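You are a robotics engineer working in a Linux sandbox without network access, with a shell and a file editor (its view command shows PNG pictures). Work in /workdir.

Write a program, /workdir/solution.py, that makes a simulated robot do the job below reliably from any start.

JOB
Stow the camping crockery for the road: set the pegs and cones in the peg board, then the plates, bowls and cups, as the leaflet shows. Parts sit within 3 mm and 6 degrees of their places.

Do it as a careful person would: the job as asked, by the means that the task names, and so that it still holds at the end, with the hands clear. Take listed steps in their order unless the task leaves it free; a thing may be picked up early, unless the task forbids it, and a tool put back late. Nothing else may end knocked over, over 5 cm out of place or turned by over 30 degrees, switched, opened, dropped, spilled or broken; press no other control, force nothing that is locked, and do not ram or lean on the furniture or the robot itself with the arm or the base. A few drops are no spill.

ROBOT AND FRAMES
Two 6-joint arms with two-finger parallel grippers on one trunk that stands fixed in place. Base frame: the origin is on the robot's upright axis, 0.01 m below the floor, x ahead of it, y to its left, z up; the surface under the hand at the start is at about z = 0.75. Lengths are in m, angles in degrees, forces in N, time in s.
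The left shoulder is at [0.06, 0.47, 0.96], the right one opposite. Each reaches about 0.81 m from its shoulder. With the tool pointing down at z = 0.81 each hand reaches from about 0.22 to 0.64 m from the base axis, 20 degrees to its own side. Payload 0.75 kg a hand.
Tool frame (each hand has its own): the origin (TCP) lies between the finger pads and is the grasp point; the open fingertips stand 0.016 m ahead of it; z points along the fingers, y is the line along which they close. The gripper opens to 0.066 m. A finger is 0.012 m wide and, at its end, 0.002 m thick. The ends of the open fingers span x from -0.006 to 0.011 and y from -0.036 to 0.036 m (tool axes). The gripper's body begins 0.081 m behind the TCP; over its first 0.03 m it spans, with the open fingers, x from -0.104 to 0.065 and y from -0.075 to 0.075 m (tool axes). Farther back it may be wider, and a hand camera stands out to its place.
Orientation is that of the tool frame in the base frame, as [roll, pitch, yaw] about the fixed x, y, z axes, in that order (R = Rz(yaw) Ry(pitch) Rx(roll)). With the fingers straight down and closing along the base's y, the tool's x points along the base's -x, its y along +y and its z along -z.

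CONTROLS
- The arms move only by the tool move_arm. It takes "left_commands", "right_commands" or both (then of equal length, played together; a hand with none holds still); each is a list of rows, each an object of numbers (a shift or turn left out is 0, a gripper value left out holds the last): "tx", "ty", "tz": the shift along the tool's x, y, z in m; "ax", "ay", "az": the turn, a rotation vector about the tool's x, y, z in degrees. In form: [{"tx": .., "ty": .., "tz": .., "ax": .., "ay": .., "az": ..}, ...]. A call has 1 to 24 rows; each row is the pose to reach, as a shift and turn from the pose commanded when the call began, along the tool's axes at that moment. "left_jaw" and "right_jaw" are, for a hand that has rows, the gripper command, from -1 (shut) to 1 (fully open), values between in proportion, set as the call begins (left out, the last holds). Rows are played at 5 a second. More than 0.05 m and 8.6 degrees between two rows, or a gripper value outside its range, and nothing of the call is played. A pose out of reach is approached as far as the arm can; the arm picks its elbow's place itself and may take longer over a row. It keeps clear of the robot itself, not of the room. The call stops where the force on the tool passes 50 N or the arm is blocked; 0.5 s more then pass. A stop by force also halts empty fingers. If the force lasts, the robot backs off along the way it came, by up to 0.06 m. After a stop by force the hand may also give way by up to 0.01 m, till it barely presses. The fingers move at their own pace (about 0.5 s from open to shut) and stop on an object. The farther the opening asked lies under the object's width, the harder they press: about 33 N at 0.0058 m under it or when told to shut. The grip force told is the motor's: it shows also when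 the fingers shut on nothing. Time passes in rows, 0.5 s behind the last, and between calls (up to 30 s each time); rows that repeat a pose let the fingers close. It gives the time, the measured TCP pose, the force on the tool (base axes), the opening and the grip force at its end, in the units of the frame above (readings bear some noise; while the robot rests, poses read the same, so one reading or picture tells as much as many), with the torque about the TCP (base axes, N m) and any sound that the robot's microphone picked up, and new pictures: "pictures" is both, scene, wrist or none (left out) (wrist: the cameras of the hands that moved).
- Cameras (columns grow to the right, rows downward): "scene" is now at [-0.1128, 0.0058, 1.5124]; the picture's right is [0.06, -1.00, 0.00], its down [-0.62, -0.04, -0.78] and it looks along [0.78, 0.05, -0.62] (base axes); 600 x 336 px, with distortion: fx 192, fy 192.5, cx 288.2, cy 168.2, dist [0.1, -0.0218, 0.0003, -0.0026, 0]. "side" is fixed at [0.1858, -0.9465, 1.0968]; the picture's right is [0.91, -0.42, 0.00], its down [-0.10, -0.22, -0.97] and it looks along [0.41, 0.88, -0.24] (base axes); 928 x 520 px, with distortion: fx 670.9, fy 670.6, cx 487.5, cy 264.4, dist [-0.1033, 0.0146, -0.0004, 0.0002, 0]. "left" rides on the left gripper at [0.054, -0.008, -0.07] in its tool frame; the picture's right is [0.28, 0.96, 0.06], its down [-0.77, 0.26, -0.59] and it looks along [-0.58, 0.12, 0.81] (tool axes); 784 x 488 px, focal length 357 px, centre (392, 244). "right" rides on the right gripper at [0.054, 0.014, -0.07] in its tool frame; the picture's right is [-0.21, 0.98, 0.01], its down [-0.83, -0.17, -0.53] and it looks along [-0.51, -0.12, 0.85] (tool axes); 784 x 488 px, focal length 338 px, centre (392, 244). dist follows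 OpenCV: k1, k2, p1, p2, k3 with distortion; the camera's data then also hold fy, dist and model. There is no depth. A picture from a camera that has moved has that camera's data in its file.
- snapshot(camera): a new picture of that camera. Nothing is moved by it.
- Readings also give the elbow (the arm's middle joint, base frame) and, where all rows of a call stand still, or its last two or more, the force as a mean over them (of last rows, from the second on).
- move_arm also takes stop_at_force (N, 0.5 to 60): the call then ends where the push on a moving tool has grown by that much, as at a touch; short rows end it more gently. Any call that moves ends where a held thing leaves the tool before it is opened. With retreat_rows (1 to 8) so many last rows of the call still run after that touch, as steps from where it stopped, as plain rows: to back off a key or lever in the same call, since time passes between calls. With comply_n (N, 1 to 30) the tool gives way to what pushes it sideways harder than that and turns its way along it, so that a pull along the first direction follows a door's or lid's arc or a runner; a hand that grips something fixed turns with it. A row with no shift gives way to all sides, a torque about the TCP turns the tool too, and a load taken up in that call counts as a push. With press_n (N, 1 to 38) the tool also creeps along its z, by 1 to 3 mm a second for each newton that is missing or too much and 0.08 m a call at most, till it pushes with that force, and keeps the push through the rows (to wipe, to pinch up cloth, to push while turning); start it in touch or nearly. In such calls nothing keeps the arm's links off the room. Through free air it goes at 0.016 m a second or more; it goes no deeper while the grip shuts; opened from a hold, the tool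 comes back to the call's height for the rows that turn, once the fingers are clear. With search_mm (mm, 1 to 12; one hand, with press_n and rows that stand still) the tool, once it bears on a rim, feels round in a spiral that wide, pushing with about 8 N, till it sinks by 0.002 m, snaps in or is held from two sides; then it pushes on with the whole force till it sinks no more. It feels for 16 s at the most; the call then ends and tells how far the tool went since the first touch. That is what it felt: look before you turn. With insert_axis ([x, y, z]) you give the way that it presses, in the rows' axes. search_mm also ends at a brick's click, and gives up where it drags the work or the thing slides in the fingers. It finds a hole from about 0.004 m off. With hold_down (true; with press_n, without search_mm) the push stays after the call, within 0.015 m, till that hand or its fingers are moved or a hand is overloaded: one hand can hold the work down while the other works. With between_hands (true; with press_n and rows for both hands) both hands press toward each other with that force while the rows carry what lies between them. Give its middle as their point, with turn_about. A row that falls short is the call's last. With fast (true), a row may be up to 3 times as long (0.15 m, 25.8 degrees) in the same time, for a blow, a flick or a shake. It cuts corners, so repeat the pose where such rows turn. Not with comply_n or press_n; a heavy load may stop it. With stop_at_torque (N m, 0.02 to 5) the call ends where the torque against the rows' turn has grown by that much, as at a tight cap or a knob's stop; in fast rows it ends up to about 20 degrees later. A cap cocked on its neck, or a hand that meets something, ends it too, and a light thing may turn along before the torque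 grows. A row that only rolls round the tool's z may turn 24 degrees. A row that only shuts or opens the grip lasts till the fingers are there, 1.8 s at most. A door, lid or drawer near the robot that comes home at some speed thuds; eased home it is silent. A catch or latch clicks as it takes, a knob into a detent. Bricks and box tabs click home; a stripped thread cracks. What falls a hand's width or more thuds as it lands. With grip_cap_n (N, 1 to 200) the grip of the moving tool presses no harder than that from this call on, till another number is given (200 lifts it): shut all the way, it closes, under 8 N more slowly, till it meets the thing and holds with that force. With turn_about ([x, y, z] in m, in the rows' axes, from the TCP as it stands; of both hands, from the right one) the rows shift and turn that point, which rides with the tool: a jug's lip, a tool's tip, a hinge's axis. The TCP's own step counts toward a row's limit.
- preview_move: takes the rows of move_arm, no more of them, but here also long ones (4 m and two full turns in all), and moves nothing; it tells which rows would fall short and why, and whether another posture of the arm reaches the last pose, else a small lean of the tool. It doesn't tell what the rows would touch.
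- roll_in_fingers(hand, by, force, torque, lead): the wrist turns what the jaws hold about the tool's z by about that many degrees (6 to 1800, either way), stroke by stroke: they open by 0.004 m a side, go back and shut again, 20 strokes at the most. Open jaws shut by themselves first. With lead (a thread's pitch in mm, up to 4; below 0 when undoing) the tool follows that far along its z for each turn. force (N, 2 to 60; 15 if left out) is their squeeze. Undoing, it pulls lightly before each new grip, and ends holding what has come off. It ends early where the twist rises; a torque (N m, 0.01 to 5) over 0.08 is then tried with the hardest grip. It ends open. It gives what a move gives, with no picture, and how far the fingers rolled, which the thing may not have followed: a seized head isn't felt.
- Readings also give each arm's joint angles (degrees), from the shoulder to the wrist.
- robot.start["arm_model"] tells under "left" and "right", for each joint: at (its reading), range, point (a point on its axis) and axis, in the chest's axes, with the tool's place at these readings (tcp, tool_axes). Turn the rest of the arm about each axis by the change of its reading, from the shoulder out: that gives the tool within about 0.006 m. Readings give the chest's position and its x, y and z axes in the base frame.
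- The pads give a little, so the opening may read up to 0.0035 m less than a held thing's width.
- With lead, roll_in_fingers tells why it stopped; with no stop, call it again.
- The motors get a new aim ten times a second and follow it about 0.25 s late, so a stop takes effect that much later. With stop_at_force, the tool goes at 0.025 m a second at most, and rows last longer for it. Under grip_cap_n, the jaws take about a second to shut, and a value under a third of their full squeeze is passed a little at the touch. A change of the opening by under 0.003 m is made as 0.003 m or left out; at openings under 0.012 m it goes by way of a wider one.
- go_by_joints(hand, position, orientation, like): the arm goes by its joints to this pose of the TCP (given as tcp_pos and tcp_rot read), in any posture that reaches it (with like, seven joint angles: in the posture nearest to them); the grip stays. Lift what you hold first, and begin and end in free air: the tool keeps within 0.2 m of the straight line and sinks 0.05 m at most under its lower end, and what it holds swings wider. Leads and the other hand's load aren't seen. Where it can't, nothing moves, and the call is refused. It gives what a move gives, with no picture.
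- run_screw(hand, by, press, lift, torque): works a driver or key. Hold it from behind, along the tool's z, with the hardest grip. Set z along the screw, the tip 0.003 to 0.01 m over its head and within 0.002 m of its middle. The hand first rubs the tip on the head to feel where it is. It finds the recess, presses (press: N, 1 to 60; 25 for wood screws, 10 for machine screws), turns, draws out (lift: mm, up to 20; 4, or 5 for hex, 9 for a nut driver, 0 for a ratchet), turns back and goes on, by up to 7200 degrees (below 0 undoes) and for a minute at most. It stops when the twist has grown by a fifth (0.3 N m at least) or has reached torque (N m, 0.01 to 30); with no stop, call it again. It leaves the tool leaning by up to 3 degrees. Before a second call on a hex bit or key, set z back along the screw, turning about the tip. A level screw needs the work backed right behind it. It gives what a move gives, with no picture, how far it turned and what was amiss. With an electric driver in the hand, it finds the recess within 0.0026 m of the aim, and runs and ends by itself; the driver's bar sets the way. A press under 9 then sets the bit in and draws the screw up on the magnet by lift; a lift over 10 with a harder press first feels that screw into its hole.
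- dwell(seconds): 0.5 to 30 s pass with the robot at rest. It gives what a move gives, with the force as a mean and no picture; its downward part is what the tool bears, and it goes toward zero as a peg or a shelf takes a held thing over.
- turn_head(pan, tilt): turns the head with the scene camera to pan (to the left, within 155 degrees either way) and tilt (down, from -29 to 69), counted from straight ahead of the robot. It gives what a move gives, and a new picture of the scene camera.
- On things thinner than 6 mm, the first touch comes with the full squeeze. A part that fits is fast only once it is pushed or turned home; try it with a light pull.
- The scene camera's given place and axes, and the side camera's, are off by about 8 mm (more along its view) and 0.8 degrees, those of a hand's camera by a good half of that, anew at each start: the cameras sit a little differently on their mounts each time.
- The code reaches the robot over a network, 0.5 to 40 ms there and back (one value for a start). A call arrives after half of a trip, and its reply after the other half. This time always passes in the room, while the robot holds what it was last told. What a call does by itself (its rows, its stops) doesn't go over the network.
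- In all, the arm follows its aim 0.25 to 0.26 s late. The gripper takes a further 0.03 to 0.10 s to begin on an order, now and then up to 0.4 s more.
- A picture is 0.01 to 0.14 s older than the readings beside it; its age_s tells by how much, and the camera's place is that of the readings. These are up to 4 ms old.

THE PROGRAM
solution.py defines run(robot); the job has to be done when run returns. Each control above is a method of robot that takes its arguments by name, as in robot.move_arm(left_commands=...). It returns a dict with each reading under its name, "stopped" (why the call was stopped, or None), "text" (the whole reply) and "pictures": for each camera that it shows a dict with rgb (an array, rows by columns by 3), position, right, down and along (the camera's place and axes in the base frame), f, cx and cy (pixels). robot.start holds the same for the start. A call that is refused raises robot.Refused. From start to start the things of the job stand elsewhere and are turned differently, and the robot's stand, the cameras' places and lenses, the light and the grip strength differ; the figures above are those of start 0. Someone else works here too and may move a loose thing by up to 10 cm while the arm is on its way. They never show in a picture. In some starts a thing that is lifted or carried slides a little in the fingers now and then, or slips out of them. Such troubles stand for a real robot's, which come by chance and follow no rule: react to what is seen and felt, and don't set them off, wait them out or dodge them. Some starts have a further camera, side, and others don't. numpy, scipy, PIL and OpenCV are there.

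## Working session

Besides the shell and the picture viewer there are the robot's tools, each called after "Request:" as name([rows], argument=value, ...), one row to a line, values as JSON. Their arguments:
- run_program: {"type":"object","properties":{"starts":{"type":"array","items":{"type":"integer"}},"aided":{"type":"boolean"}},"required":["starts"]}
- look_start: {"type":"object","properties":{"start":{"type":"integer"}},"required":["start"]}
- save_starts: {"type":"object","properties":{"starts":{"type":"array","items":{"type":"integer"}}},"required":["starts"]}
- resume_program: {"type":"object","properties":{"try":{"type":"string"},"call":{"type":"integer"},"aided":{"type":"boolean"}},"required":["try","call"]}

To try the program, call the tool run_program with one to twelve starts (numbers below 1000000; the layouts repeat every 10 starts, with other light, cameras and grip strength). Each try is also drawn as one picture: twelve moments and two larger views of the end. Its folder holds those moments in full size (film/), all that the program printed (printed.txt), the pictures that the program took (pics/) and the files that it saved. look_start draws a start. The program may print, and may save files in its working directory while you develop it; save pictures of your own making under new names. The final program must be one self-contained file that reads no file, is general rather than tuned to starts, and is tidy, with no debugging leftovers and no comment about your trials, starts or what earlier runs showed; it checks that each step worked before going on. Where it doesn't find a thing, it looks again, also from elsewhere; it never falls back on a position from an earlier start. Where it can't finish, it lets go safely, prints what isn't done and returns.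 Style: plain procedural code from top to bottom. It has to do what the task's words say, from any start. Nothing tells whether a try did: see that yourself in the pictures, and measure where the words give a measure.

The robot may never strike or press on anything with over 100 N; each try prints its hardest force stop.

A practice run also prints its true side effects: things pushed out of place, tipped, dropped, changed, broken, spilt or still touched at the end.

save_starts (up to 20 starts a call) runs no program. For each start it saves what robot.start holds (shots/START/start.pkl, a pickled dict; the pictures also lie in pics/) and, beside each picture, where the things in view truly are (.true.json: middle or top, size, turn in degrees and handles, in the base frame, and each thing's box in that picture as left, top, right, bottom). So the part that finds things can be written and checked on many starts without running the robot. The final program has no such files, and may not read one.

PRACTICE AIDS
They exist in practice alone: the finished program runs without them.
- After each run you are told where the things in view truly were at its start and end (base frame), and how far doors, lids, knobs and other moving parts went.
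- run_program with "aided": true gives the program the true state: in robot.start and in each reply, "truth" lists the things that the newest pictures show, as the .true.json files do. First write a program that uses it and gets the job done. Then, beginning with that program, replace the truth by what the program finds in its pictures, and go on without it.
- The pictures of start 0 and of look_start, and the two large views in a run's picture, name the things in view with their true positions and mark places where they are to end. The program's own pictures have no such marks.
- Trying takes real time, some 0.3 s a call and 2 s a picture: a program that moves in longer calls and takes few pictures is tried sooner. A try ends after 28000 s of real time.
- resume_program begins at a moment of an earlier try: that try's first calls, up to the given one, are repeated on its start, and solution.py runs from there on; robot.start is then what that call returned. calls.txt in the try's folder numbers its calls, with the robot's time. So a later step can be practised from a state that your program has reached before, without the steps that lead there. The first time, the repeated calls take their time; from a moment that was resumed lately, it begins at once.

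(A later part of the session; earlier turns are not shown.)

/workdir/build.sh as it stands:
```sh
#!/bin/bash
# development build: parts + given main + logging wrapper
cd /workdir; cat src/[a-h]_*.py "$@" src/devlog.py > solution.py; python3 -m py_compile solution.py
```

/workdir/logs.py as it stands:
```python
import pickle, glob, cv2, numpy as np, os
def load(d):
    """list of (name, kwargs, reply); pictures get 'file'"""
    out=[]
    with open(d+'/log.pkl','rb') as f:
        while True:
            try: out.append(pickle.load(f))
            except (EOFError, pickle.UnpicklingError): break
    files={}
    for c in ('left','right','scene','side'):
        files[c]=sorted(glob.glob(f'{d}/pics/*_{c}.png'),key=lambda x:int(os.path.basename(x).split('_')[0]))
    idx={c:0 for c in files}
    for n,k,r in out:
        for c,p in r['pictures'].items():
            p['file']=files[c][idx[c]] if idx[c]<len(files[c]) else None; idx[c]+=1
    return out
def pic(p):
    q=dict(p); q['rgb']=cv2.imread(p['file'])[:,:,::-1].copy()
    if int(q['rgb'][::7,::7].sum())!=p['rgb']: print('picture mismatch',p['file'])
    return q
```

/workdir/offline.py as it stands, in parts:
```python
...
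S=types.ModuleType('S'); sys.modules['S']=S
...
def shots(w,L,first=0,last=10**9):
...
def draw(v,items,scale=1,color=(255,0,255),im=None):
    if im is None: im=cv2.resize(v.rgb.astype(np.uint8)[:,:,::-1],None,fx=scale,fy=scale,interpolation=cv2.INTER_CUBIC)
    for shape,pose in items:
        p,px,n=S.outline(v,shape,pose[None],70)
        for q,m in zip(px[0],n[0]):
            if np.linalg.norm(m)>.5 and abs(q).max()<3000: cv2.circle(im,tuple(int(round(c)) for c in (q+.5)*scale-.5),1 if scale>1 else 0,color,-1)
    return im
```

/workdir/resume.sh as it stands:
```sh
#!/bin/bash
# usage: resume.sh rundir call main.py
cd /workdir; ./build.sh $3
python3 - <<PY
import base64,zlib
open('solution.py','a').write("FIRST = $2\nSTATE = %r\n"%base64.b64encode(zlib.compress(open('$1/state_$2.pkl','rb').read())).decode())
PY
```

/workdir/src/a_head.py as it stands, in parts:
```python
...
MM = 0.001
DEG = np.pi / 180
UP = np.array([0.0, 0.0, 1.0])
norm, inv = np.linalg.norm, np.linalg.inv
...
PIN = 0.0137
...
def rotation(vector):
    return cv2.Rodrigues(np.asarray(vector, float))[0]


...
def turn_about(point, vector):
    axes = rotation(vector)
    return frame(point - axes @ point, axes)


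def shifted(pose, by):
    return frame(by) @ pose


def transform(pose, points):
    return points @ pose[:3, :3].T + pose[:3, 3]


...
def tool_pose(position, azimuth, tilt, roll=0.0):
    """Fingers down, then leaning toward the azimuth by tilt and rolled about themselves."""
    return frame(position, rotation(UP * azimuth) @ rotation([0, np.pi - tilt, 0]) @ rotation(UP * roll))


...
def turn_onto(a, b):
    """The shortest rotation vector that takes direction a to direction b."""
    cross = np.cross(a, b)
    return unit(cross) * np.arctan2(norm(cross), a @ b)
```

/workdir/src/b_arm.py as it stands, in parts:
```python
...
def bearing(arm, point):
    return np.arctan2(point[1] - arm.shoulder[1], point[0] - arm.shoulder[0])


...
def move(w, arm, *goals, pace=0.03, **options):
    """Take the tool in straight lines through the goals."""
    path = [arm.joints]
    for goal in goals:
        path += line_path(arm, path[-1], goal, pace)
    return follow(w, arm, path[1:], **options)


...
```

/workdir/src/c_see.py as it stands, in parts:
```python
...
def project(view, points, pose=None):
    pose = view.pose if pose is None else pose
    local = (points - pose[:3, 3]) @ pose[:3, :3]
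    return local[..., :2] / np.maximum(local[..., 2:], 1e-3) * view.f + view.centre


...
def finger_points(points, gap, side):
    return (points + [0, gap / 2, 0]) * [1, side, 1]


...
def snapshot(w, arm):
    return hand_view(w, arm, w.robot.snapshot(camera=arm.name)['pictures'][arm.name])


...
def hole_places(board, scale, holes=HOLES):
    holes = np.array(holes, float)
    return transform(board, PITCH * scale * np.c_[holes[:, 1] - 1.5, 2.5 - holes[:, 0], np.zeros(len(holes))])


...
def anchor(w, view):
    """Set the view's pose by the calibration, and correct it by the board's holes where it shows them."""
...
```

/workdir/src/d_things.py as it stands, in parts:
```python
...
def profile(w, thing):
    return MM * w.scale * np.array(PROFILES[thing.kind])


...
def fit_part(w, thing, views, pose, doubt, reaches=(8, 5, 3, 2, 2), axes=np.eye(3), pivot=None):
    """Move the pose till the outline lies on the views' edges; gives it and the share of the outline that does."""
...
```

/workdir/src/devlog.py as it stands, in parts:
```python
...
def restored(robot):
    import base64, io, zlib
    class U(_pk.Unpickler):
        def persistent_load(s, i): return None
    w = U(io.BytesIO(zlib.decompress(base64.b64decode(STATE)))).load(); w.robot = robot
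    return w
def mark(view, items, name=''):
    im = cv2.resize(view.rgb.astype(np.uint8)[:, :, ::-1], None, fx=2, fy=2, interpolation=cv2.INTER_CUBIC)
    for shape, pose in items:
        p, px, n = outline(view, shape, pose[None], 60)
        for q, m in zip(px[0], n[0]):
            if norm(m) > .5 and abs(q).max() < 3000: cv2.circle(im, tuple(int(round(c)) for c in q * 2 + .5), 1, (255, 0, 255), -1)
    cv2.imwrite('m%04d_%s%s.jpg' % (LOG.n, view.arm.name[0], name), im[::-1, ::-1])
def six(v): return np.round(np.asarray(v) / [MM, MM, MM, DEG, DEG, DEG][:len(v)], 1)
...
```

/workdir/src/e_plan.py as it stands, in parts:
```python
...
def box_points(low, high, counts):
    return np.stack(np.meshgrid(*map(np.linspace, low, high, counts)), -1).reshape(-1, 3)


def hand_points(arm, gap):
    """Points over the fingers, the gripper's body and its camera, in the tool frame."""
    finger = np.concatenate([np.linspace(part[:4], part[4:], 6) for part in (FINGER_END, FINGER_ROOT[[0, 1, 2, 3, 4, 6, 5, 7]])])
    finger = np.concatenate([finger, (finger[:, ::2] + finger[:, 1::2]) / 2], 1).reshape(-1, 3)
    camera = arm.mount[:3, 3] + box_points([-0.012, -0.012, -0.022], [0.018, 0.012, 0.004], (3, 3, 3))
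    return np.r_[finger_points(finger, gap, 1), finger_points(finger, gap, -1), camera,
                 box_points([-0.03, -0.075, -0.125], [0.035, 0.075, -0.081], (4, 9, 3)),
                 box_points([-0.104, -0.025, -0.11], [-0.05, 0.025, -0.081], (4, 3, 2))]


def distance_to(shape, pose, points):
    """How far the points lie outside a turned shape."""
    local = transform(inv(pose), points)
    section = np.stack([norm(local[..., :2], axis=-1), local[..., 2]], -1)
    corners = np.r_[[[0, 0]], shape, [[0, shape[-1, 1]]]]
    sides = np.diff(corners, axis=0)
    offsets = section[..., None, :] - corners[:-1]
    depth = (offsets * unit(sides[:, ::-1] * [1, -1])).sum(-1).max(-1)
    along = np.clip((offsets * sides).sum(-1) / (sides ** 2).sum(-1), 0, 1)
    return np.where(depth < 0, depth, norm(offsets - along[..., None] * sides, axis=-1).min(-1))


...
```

View /workdir/v/a.png

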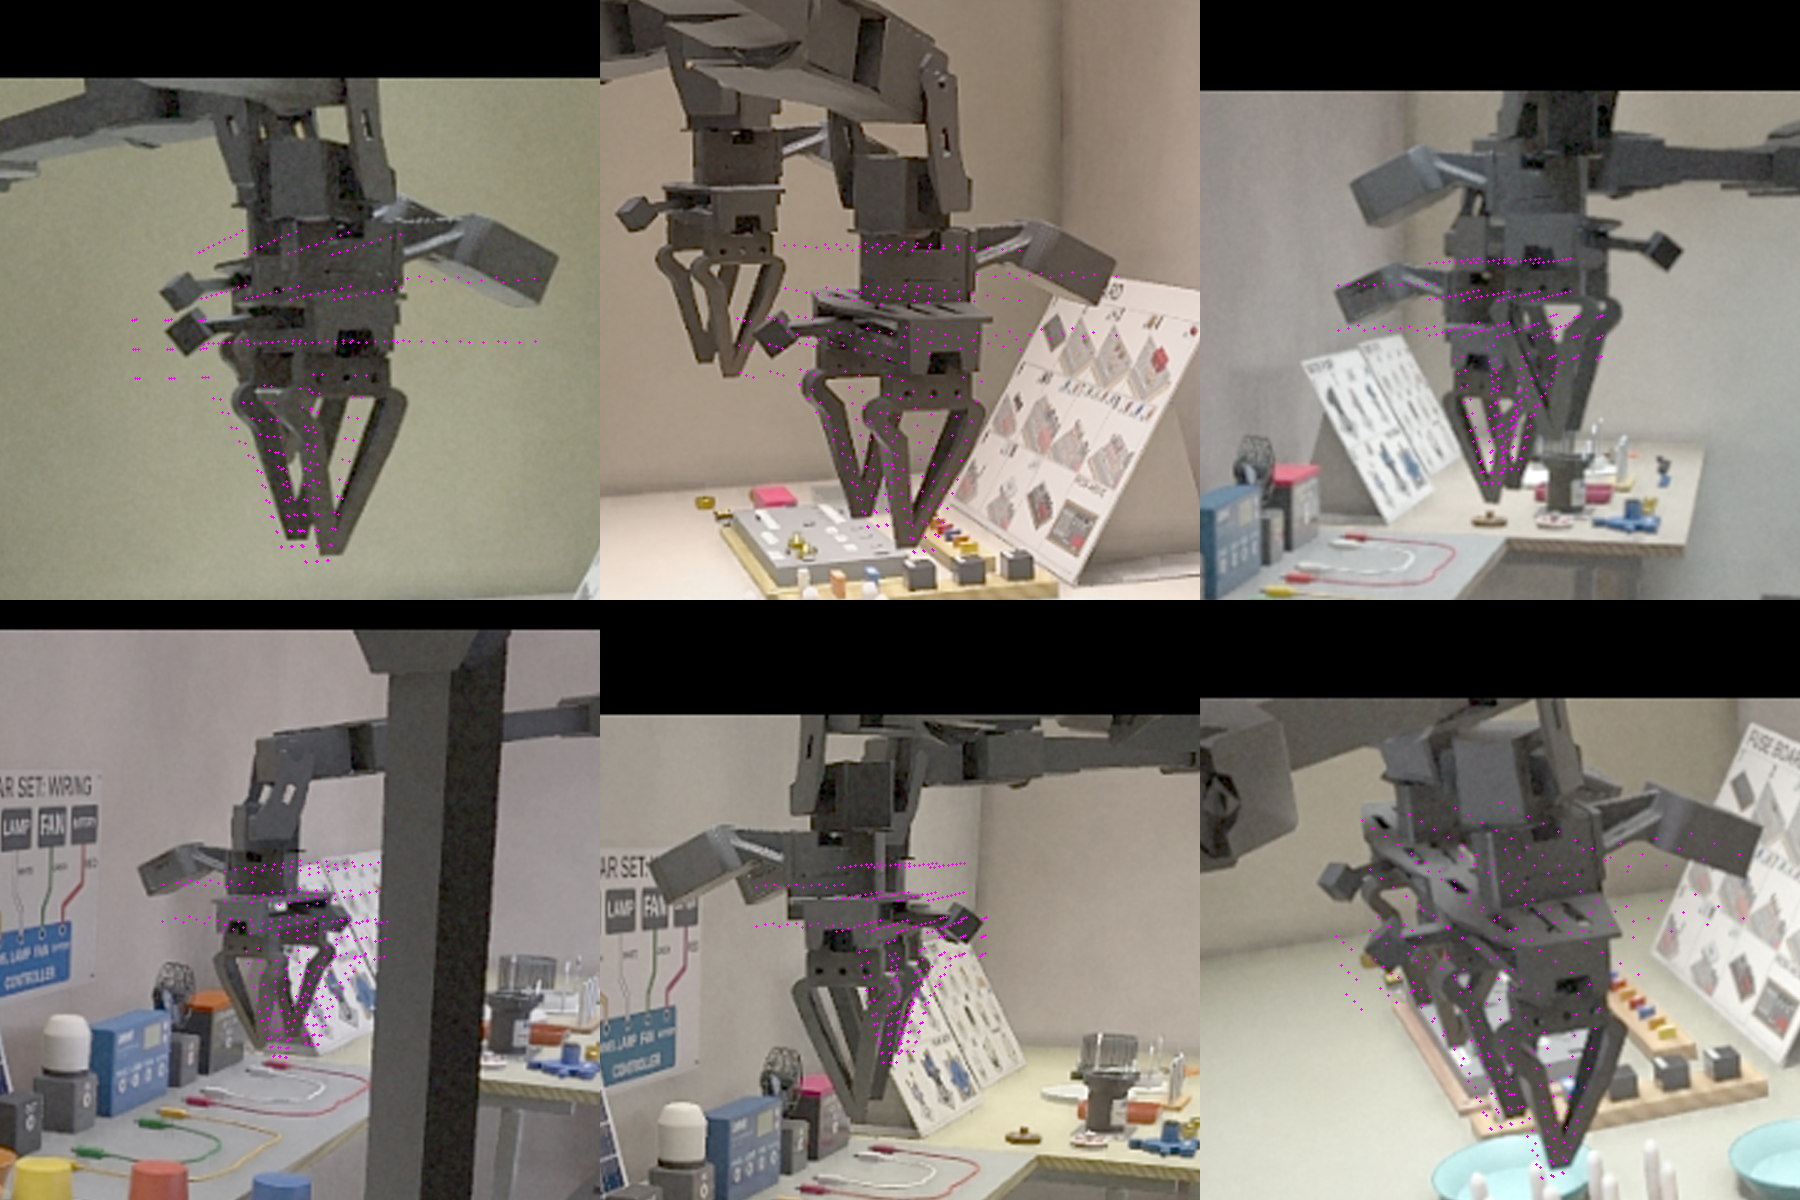

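View /workdir/runs/009_start1/film.png

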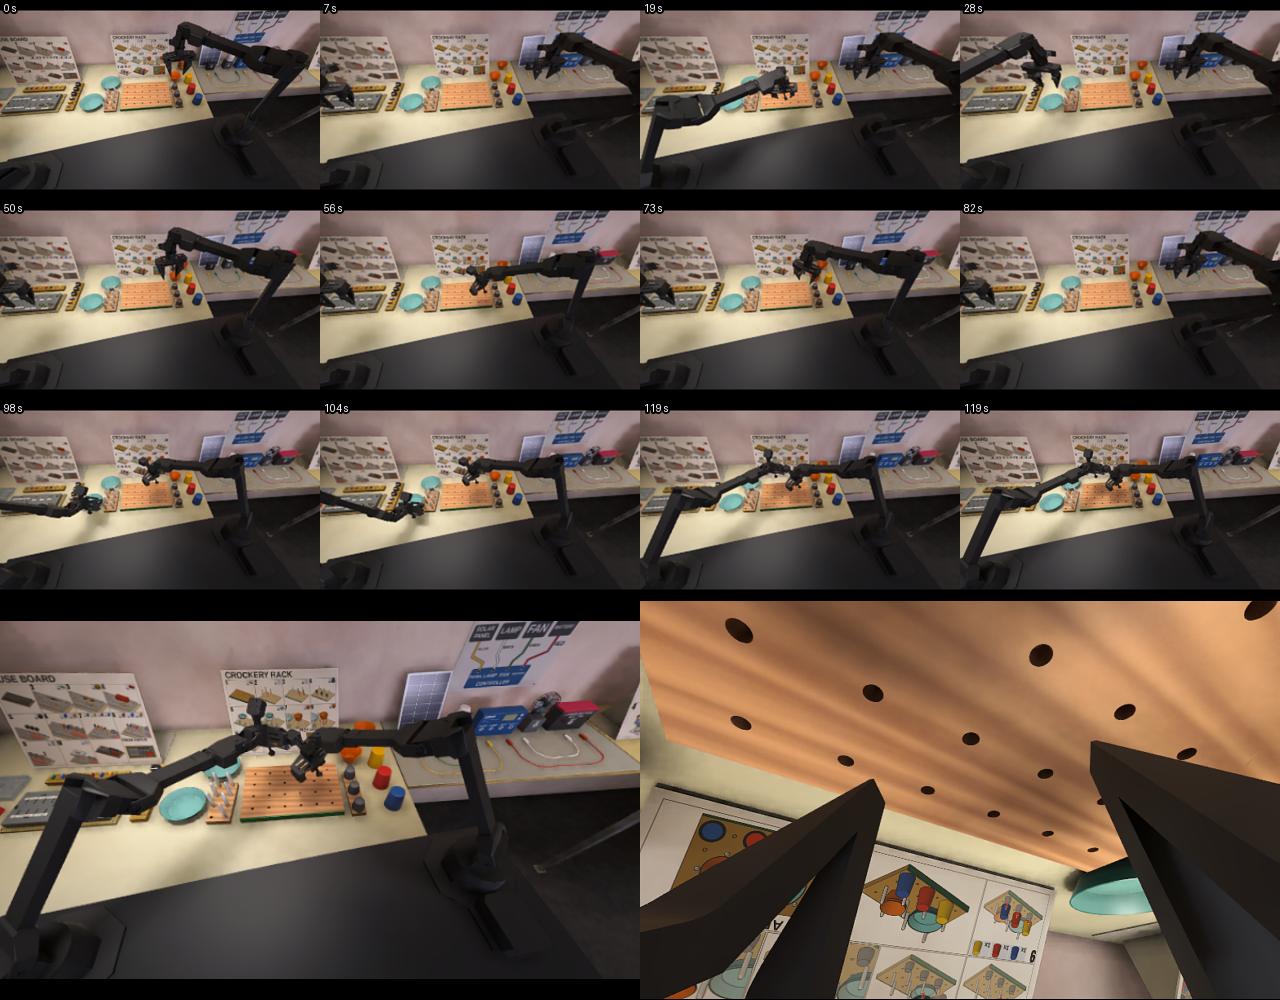

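```bash
cd /workdir && python3 - <<'EOF'
s=open('src/e_plan.py').read()
a=s.index("    camera = arm.mount"); b=s.index("def distance_to")
s=s[:a]+'''    camera = arm.given_mount[:3, 3] + box_points([-0.006, -0.011, -0.02], [0.018, 0.011, 0.003], (3, 3, 3))
    return np.r_[finger_points(finger, gap, 1), finger_points(finger, gap, -1), camera,
                 box_points([-0.025, -0.075, -0.1], [0.028, 0.075, -0.078], (4, 9, 2)),
                 box_points([-0.035, -0.035, -0.23], [0.035, 0.035, -0.11], (3, 3, 5)),
                 box_points([-0.106, -0.023, -0.142], [-0.05, 0.023, -0.095], (4, 3, 3))]


'''+s[b:]
open('src/e_plan.py','w').write(s)
EOF
cat > src/t3.py <<'EOF'


def run(robot):
    w = restored(robot)
    arm, other = w.arms
    peg, target = arm.held, w.target
    FREE = np.array([3 * MM] * 3 + [3 * DEG] * 3)
    B = rotation(UP * bearing(arm, target))
    def tip(pose=None):
        pose = peg.pose if pose is None else pose
        return six(np.r_[(transform(pose, -UP * PIN * w.scale) - target) @ B, pose[:3, 2] @ B[:, :2]])
    def refit(adopt=True):
        vs = [anchor(w, snapshot(w, a)) for a in w.arms]
        pose, share = fit_part(w, peg, vs, peg.pose, FREE, pivot=arm.pose[:3, 3])
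        print('  seen', tip(pose), 'believed', tip(), '%.2f' % share, vs[1].fix)
        mark(vs[1], [(profile(w, peg), pose)])
        if adopt: arm.grip = inv(arm.pose) @ pose; peg.pose = pose
    def goal(h, dx=0, dy=0):
        g = turn_about(arm.pose[:3, 3], turn_onto(peg.pose[:3, 2], UP)) @ arm.pose
        return shifted(g, target + UP * (h + PIN * w.scale) + B @ [dx, dy, 0] - (g @ arm.grip)[:3, 3])
    move(w, other, tool_pose(target + [-0.04, -0.11, 0.045], 62 * DEG, 42 * DEG))
    refit()
    for dx, dy in ((0, 0), (1.5, 0), (-1.5, 0), (0, 1.5)):
        print('TRY', dx, dy)
        for i in range(2):
            move(w, arm, goal(4 * MM, dx * MM, dy * MM), pace=0.005); print('hover', tip(), arm.force)
        refit()
        g = goal(0, dx * MM, dy * MM)
        for z in (2, -1, -4, -8, -12, -16):
            move(w, arm, shifted(g, UP * z * MM), pace=0.002, free=z > 0); print('down', z, tip(), arm.force)
            if tip()[2] > z + 6: break
        refit(False)
        move(w, arm, goal(10 * MM), pace=0.005, free=False)
EOF
./resume.sh runs/009_start2 56 src/t3.py
```

```text
(no output)
```

Request:
resume_program(try="009_start2", call=56)

```text
start 2: the program ran to its end; ended at 161 s after 53 calls; force stops 0; side effects: crock peg0 is still touched; picture: runs/010_start2/film.png
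truly, at the start (base frame, m): 
truly, at the end (base frame, m): 
down -16 [  0.3   0.5 -14.2  -0.   -0. ] [-3.9  2.7  5.1]
  seen [  0.1   0.5 -14.1  -0.   -0.2] believed [  0.3   0.5 -14.2  -0.   -0. ] 0.97 (5, array([ 0.64, -0.56,  1.51, -0.03,  0.14,  0.04]))
real time 43 cpu 1
```

```bash
cd /workdir && cat runs/010_start2/out.txt; python3 - <<'EOF'
import cv2,glob,numpy as np
F=sorted(glob.glob('/workdir/runs/010_start2/m0*.jpg'))
a=cv2.imread(F[0]); print(a.shape)
cv2.imwrite('/workdir/v/a.png',np.vstack([a,np.hstack([cv2.imread(f)[400:900,600:992] for f in F[1:5]])]))
EOF
```

```text
  seen [ 0.5 -1.2  4.8  0.8 -0.4] believed [ 0.6 -1.2  4.8  0.7 -0.5] 0.99 (5, array([ 0.81, -0.51,  1.48, -0.05,  0.05,  0.03]))
TRY 0 0
hover [-0.2 -1.7  1.9  0.4  0. ] [ 18.2 -18.1  -6.2]
hover [-0.1 -1.6  3.3  0.  -0.1] [ 19.2 -16.6  -5.7]
  seen [ 0.  -1.6  3.3  0.1  0. ] believed [-0.1 -1.6  3.3  0.  -0.1] 0.98 (5, array([ 0.61, -0.56,  1.48, -0.02,  0.13,  0.04]))
down 2 [-0.2 -1.   2.2 -0.  -0.2] [-1.4  2.1 -2. ]
down -1 [-0.3 -0.1 -0.9  0.   0. ] [-4.4  4.7  2.8]
down -4 [-0.4 -0.  -3.8  0.   0. ] [-9.7  7.3  3.5]
down -8 [-0.5  0.  -7.7  0.  -0.1] [-8.7  7.5  2.8]
down -12 [ 0.1  0.  -9.9 -0.2 -0.2] [-3.3  2.9  3.6]
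down -16 [  0.2   0.1 -13.9  -0.2  -0.2] [-12.9  12.    6.5]
  seen [  0.3   0.1 -13.9  -0.5  -0.2] believed [  0.2   0.1 -13.9  -0.2  -0.2] 0.98 (5, array([ 0.69, -0.58,  1.48, -0.03,  0.12,  0.03]))
TRY 1.5 0
hover [ 0.1 -0.1  1.6  0.2 -0.1] [-15.6  13.7   2.5]
hover [ 1.2 -0.5  2.4  0.  -0. ] [-16.4  14.1   2.6]
  seen [ 1.3 -0.6  2.4 -0.3  0. ] believed [ 1.2 -0.5  2.4  0.  -0. ] 0.95 (5, array([ 0.6 , -0.56,  1.5 , -0.02,  0.12,  0.04]))
down 2 [ 1.3 -0.3 -0.2  0.1  0. ] [-16.5  14.6   1.8]
down -1 [ 1.  -0.2 -0.7  0.2 -0. ] [-8.3  7.3  4.1]
down -4 [ 1.1 -0.2 -0.9  0.2  0. ] [-11.6   9.6   6.5]
down -8 [ 3.   0.1 -0.7 -0.4  0.1] [-9.1  9.1  9. ]
  seen [ 0.9 -0.2 -0.6  1.5  0.3] believed [ 3.   0.1 -0.7 -0.4  0.1] 0.99 (5, array([ 0.87, -0.55,  1.36, -0.04,  0.07,  0.02]))
TRY -1.5 0
hover [-3.1  1.5  4.8  0.2 -0.1] [-1.3  1.5  3.6]
hover [-1.8  0.7  5.3 -0.2 -0. ] [-9.3 10.   3. ]
  seen [-3.6  0.5  5.4  1.7  0.1] believed [-1.8  0.7  5.3 -0.2 -0. ] 0.97 (5, array([ 0.63, -0.59,  1.47, -0.02,  0.13,  0.04]))
down 2 [-0.6 -1.5  2.8 -0.1 -0. ] [ 17.6 -16.7  -7.4]
down -1 [-1.2  0.2 -0.4 -0.   0.3] [-7.9  6.8  4.3]
down -4 [-0.7  0.2 -0.7 -0.2  0.2] [ 2.3 -1.9  4.2]
down -8 [-2.6 -0.3 -9.6  0.4 -0.1] [-3.2  2.   3.3]
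down -12 [ -2.8   0.  -13.6   0.4  -0. ] [-9.5  8.2  4.5]
down -16 [ -0.8   0.1 -13.8  -0.1  -0. ] [-13.5  13.7   7.4]
  seen [  0.5  -0.  -13.9  -1.7  -0. ] believed [ -0.8   0.1 -13.8  -0.1  -0. ] 0.97 (5, array([ 0.68, -0.54,  1.44, -0.02,  0.13,  0.04]))
TRY 0 1.5
hover [ 0.5  0.3  4.1 -0.1  0.2] [ 2.2 -2.6  3. ]
hover [-0.5  1.8  3.3  0.2 -0.2] [ 2.1 -0.7 -5.8]
  seen [-0.8  1.6  3.2  0.3  0.1] believed [-0.5  1.8  3.3  0.2 -0.2] 0.97 (5, array([ 0.65, -0.57,  1.5 , -0.03,  0.12,  0.04]))
down 2 [-0.2  2.1  1.1  0.  -0.1] [ 3.4 -3.   2.4]
down -1 [-0.   1.8  0.5  0.   0. ] [-13.4  11.8   4.9]
down -4 [-0.6 -0.1 -4.5  0.2  0.2] [-12.5  10.4   4.9]
down -8 [-0.6  0.1 -7.6  0.3 -0. ] [-13.5  11.    3.8]
down -12 [ -0.3   0.1 -11.4   0.2  -0.1] [-1.7  1.6  4. ]
down -16 [  0.3   0.5 -14.2  -0.   -0. ] [-3.9  2.7  5.1]
  seen [  0.1   0.5 -14.1  -0.   -0.2] believed [  0.3   0.5 -14.2  -0.   -0. ] 0.97 (5, array([ 0.64, -0.56,  1.51, -0.03,  0.14,  0.04]))
(976, 1568, 3)
```

View /workdir/v/a.png

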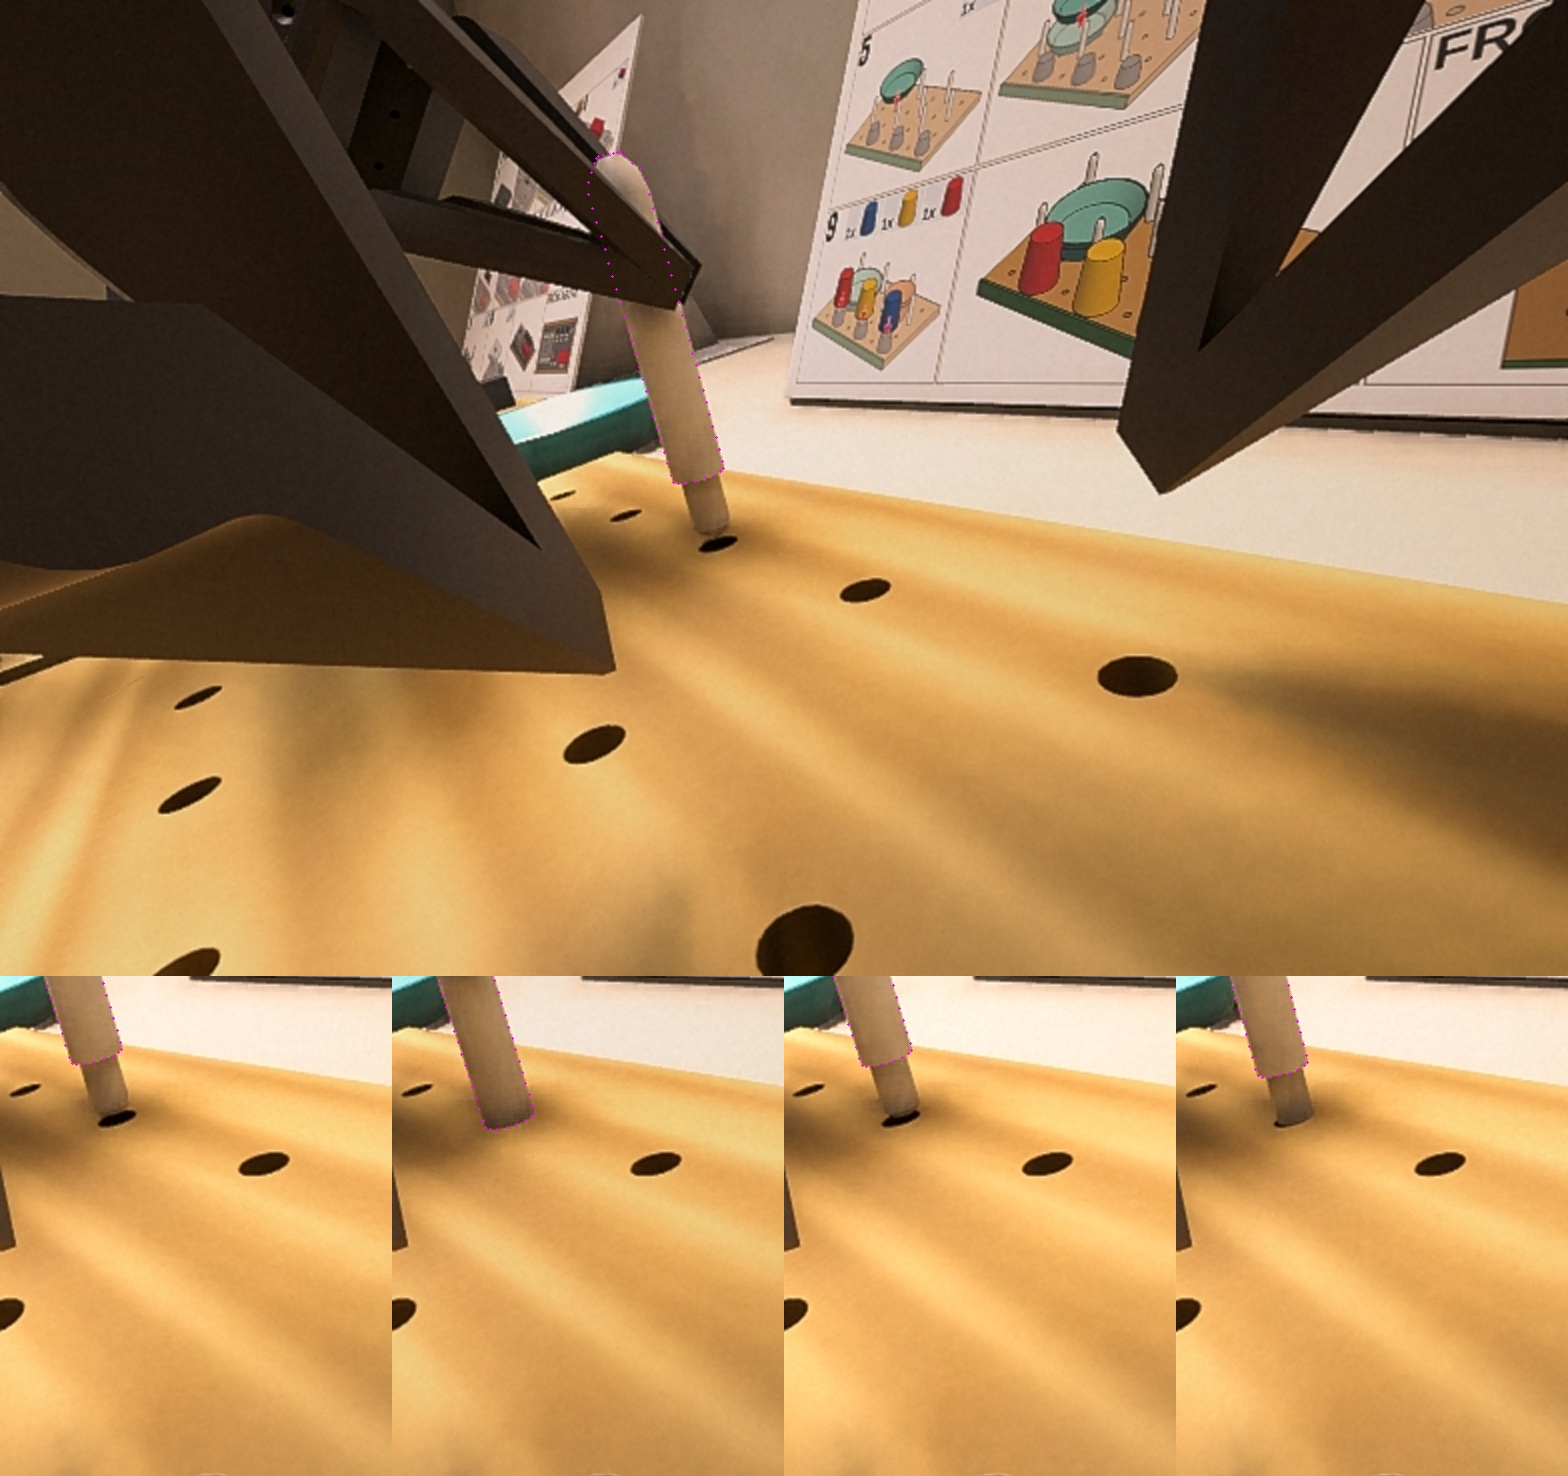

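```bash
cd /workdir && python3 - <<'EOF'
import cv2,glob,numpy as np
rows=[]
for s in (1,7):
    F=sorted(glob.glob(f'/workdir/runs/009_start{s}/m0*.jpg'))
    rows.append(np.hstack([cv2.imread(f)[276:976,550:1050] for f in F[:4]]))
cv2.imwrite('/workdir/v/a.png',np.vstack(rows))
EOF
```

```text
(no output)
```

View /workdir/v/a.png

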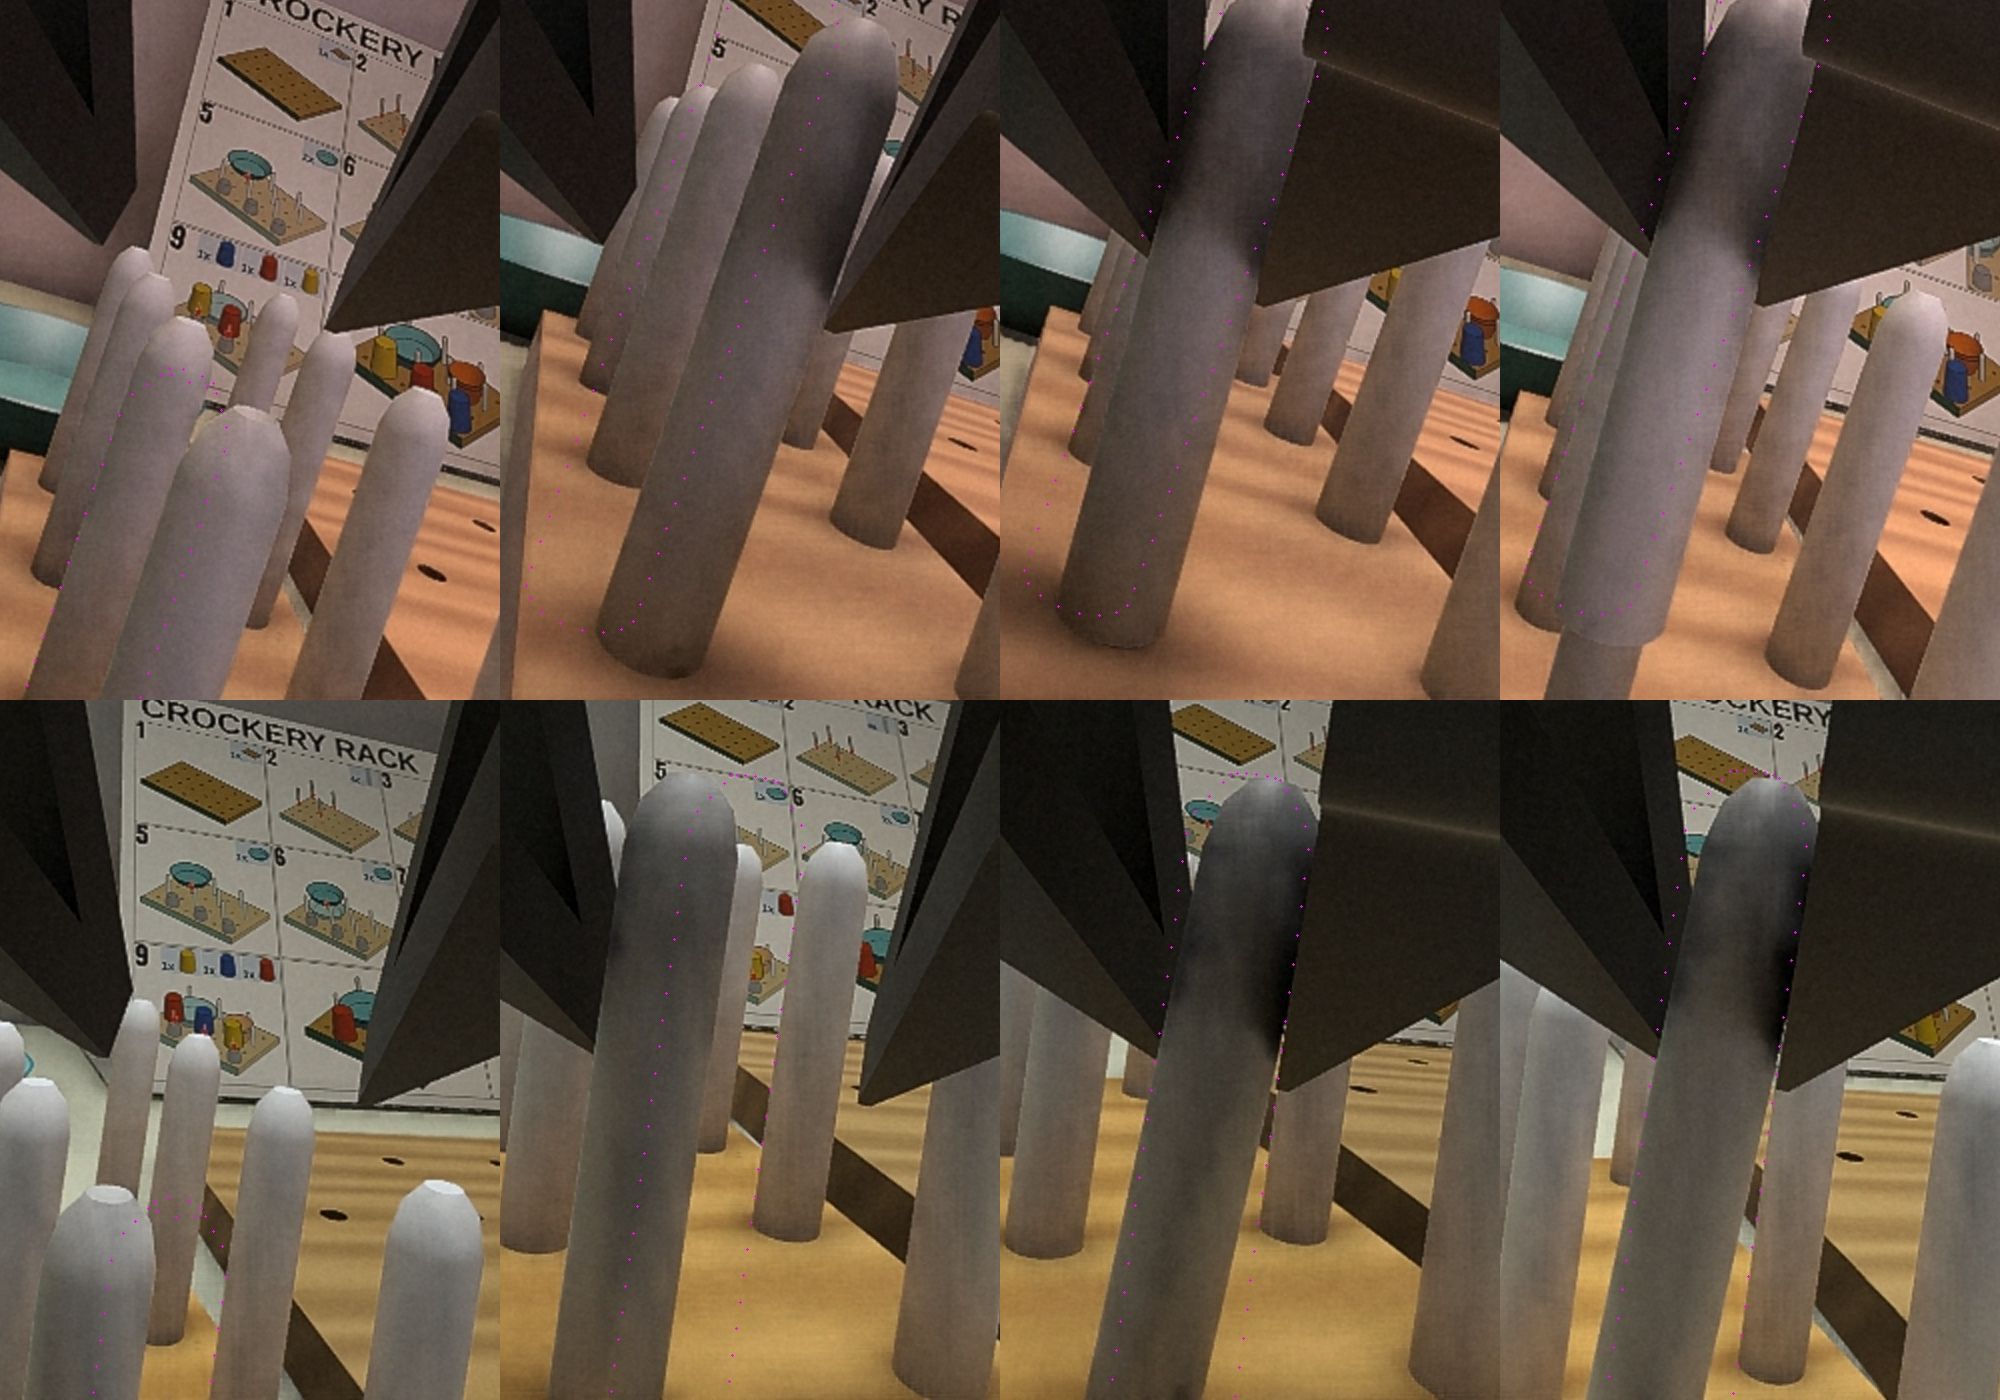

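```bash
cd /workdir && cat >> offline.py <<'EOF'
def state(run,n):
    class U(pickle.Unpickler):
        def persistent_load(s,i): return None
    return U(open(f'{run}/state_{n}.pkl','rb')).load(), logs.load(run)
EOF
python3 - <<'EOF'
from offline import *
ims=[]
for s in (1,7):
    w,L=state(f'runs/009_start{s}',36)
    v=next(shots(w,L,37)); print(v.n,np.degrees(v.joints), L[v.n][2]['pictures']['left'].get('age_s'))
    S.anchor(w,v)
    im=draw(v,[(S.profile(w,t),t.pose) for t in w.things],2)
    for p in S.project(v,S.hole_places(w.board,w.scale)): cv2.circle(im,tuple((p*2).astype(int).tolist()),2,(0,255,0),-1)
    ims.append(im[::-1,::-1][300:])
cv2.imwrite('v/a.png',np.vstack(ims))
EOF
grep 'cand white' runs/009_start{1,7}/out.txt
```

```text
41 [ 31.12  13.19 139.73   3.19 -31.29   0.7 ] 0.022
41 [ 35.8   10.42 139.42  -1.99 -20.69  -2.8 ] 0.106
runs/009_start1/out.txt:  cand white [467.7 185.8 765.6] 0.55 0.99
runs/009_start1/out.txt:  cand white [420.7 191.3 765.5] 0.51 0.97
runs/009_start1/out.txt:  cand white [561.9 175.  765.4] 0.46 0.98
runs/009_start1/out.txt:  cand white [514.8 180.5 765.5] 0.46 0.97
runs/009_start1/out.txt:  cand white [473.2 232.9 765.6] 0.45 0.97
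runs/009_start1/out.txt:  cand white [520.1 227.4 765.6] 0.43 0.99
runs/009_start1/out.txt:  cand white [567.2 222.  765.6] 0.42 0.97
runs/009_start1/out.txt:  cand white [426.  238.3 765.6] 0.39 0.99
runs/009_start7/out.txt:  cand white [539.  233.1 756.5] 0.57 0.97
runs/009_start7/out.txt:  cand white [492.5 188.1 756.5] 0.56 0.99
runs/009_start7/out.txt:  cand white [401.7 235.6 756.6] 0.52 0.99
runs/009_start7/out.txt:  cand white [538.2 187.3 756.5] 0.51 0.99
runs/009_start7/out.txt:  cand white [493.3 233.9 756.5] 0.51 0.96
runs/009_start7/out.txt:  cand white [446.7 188.9 756.5] 0.49 0.98
runs/009_start7/out.txt:  cand white [447.5 234.7 756.6] 0.48 0.99
runs/009_start7/out.txt:  cand white [400.9 189.8 756.6] 0.39 0.99
```

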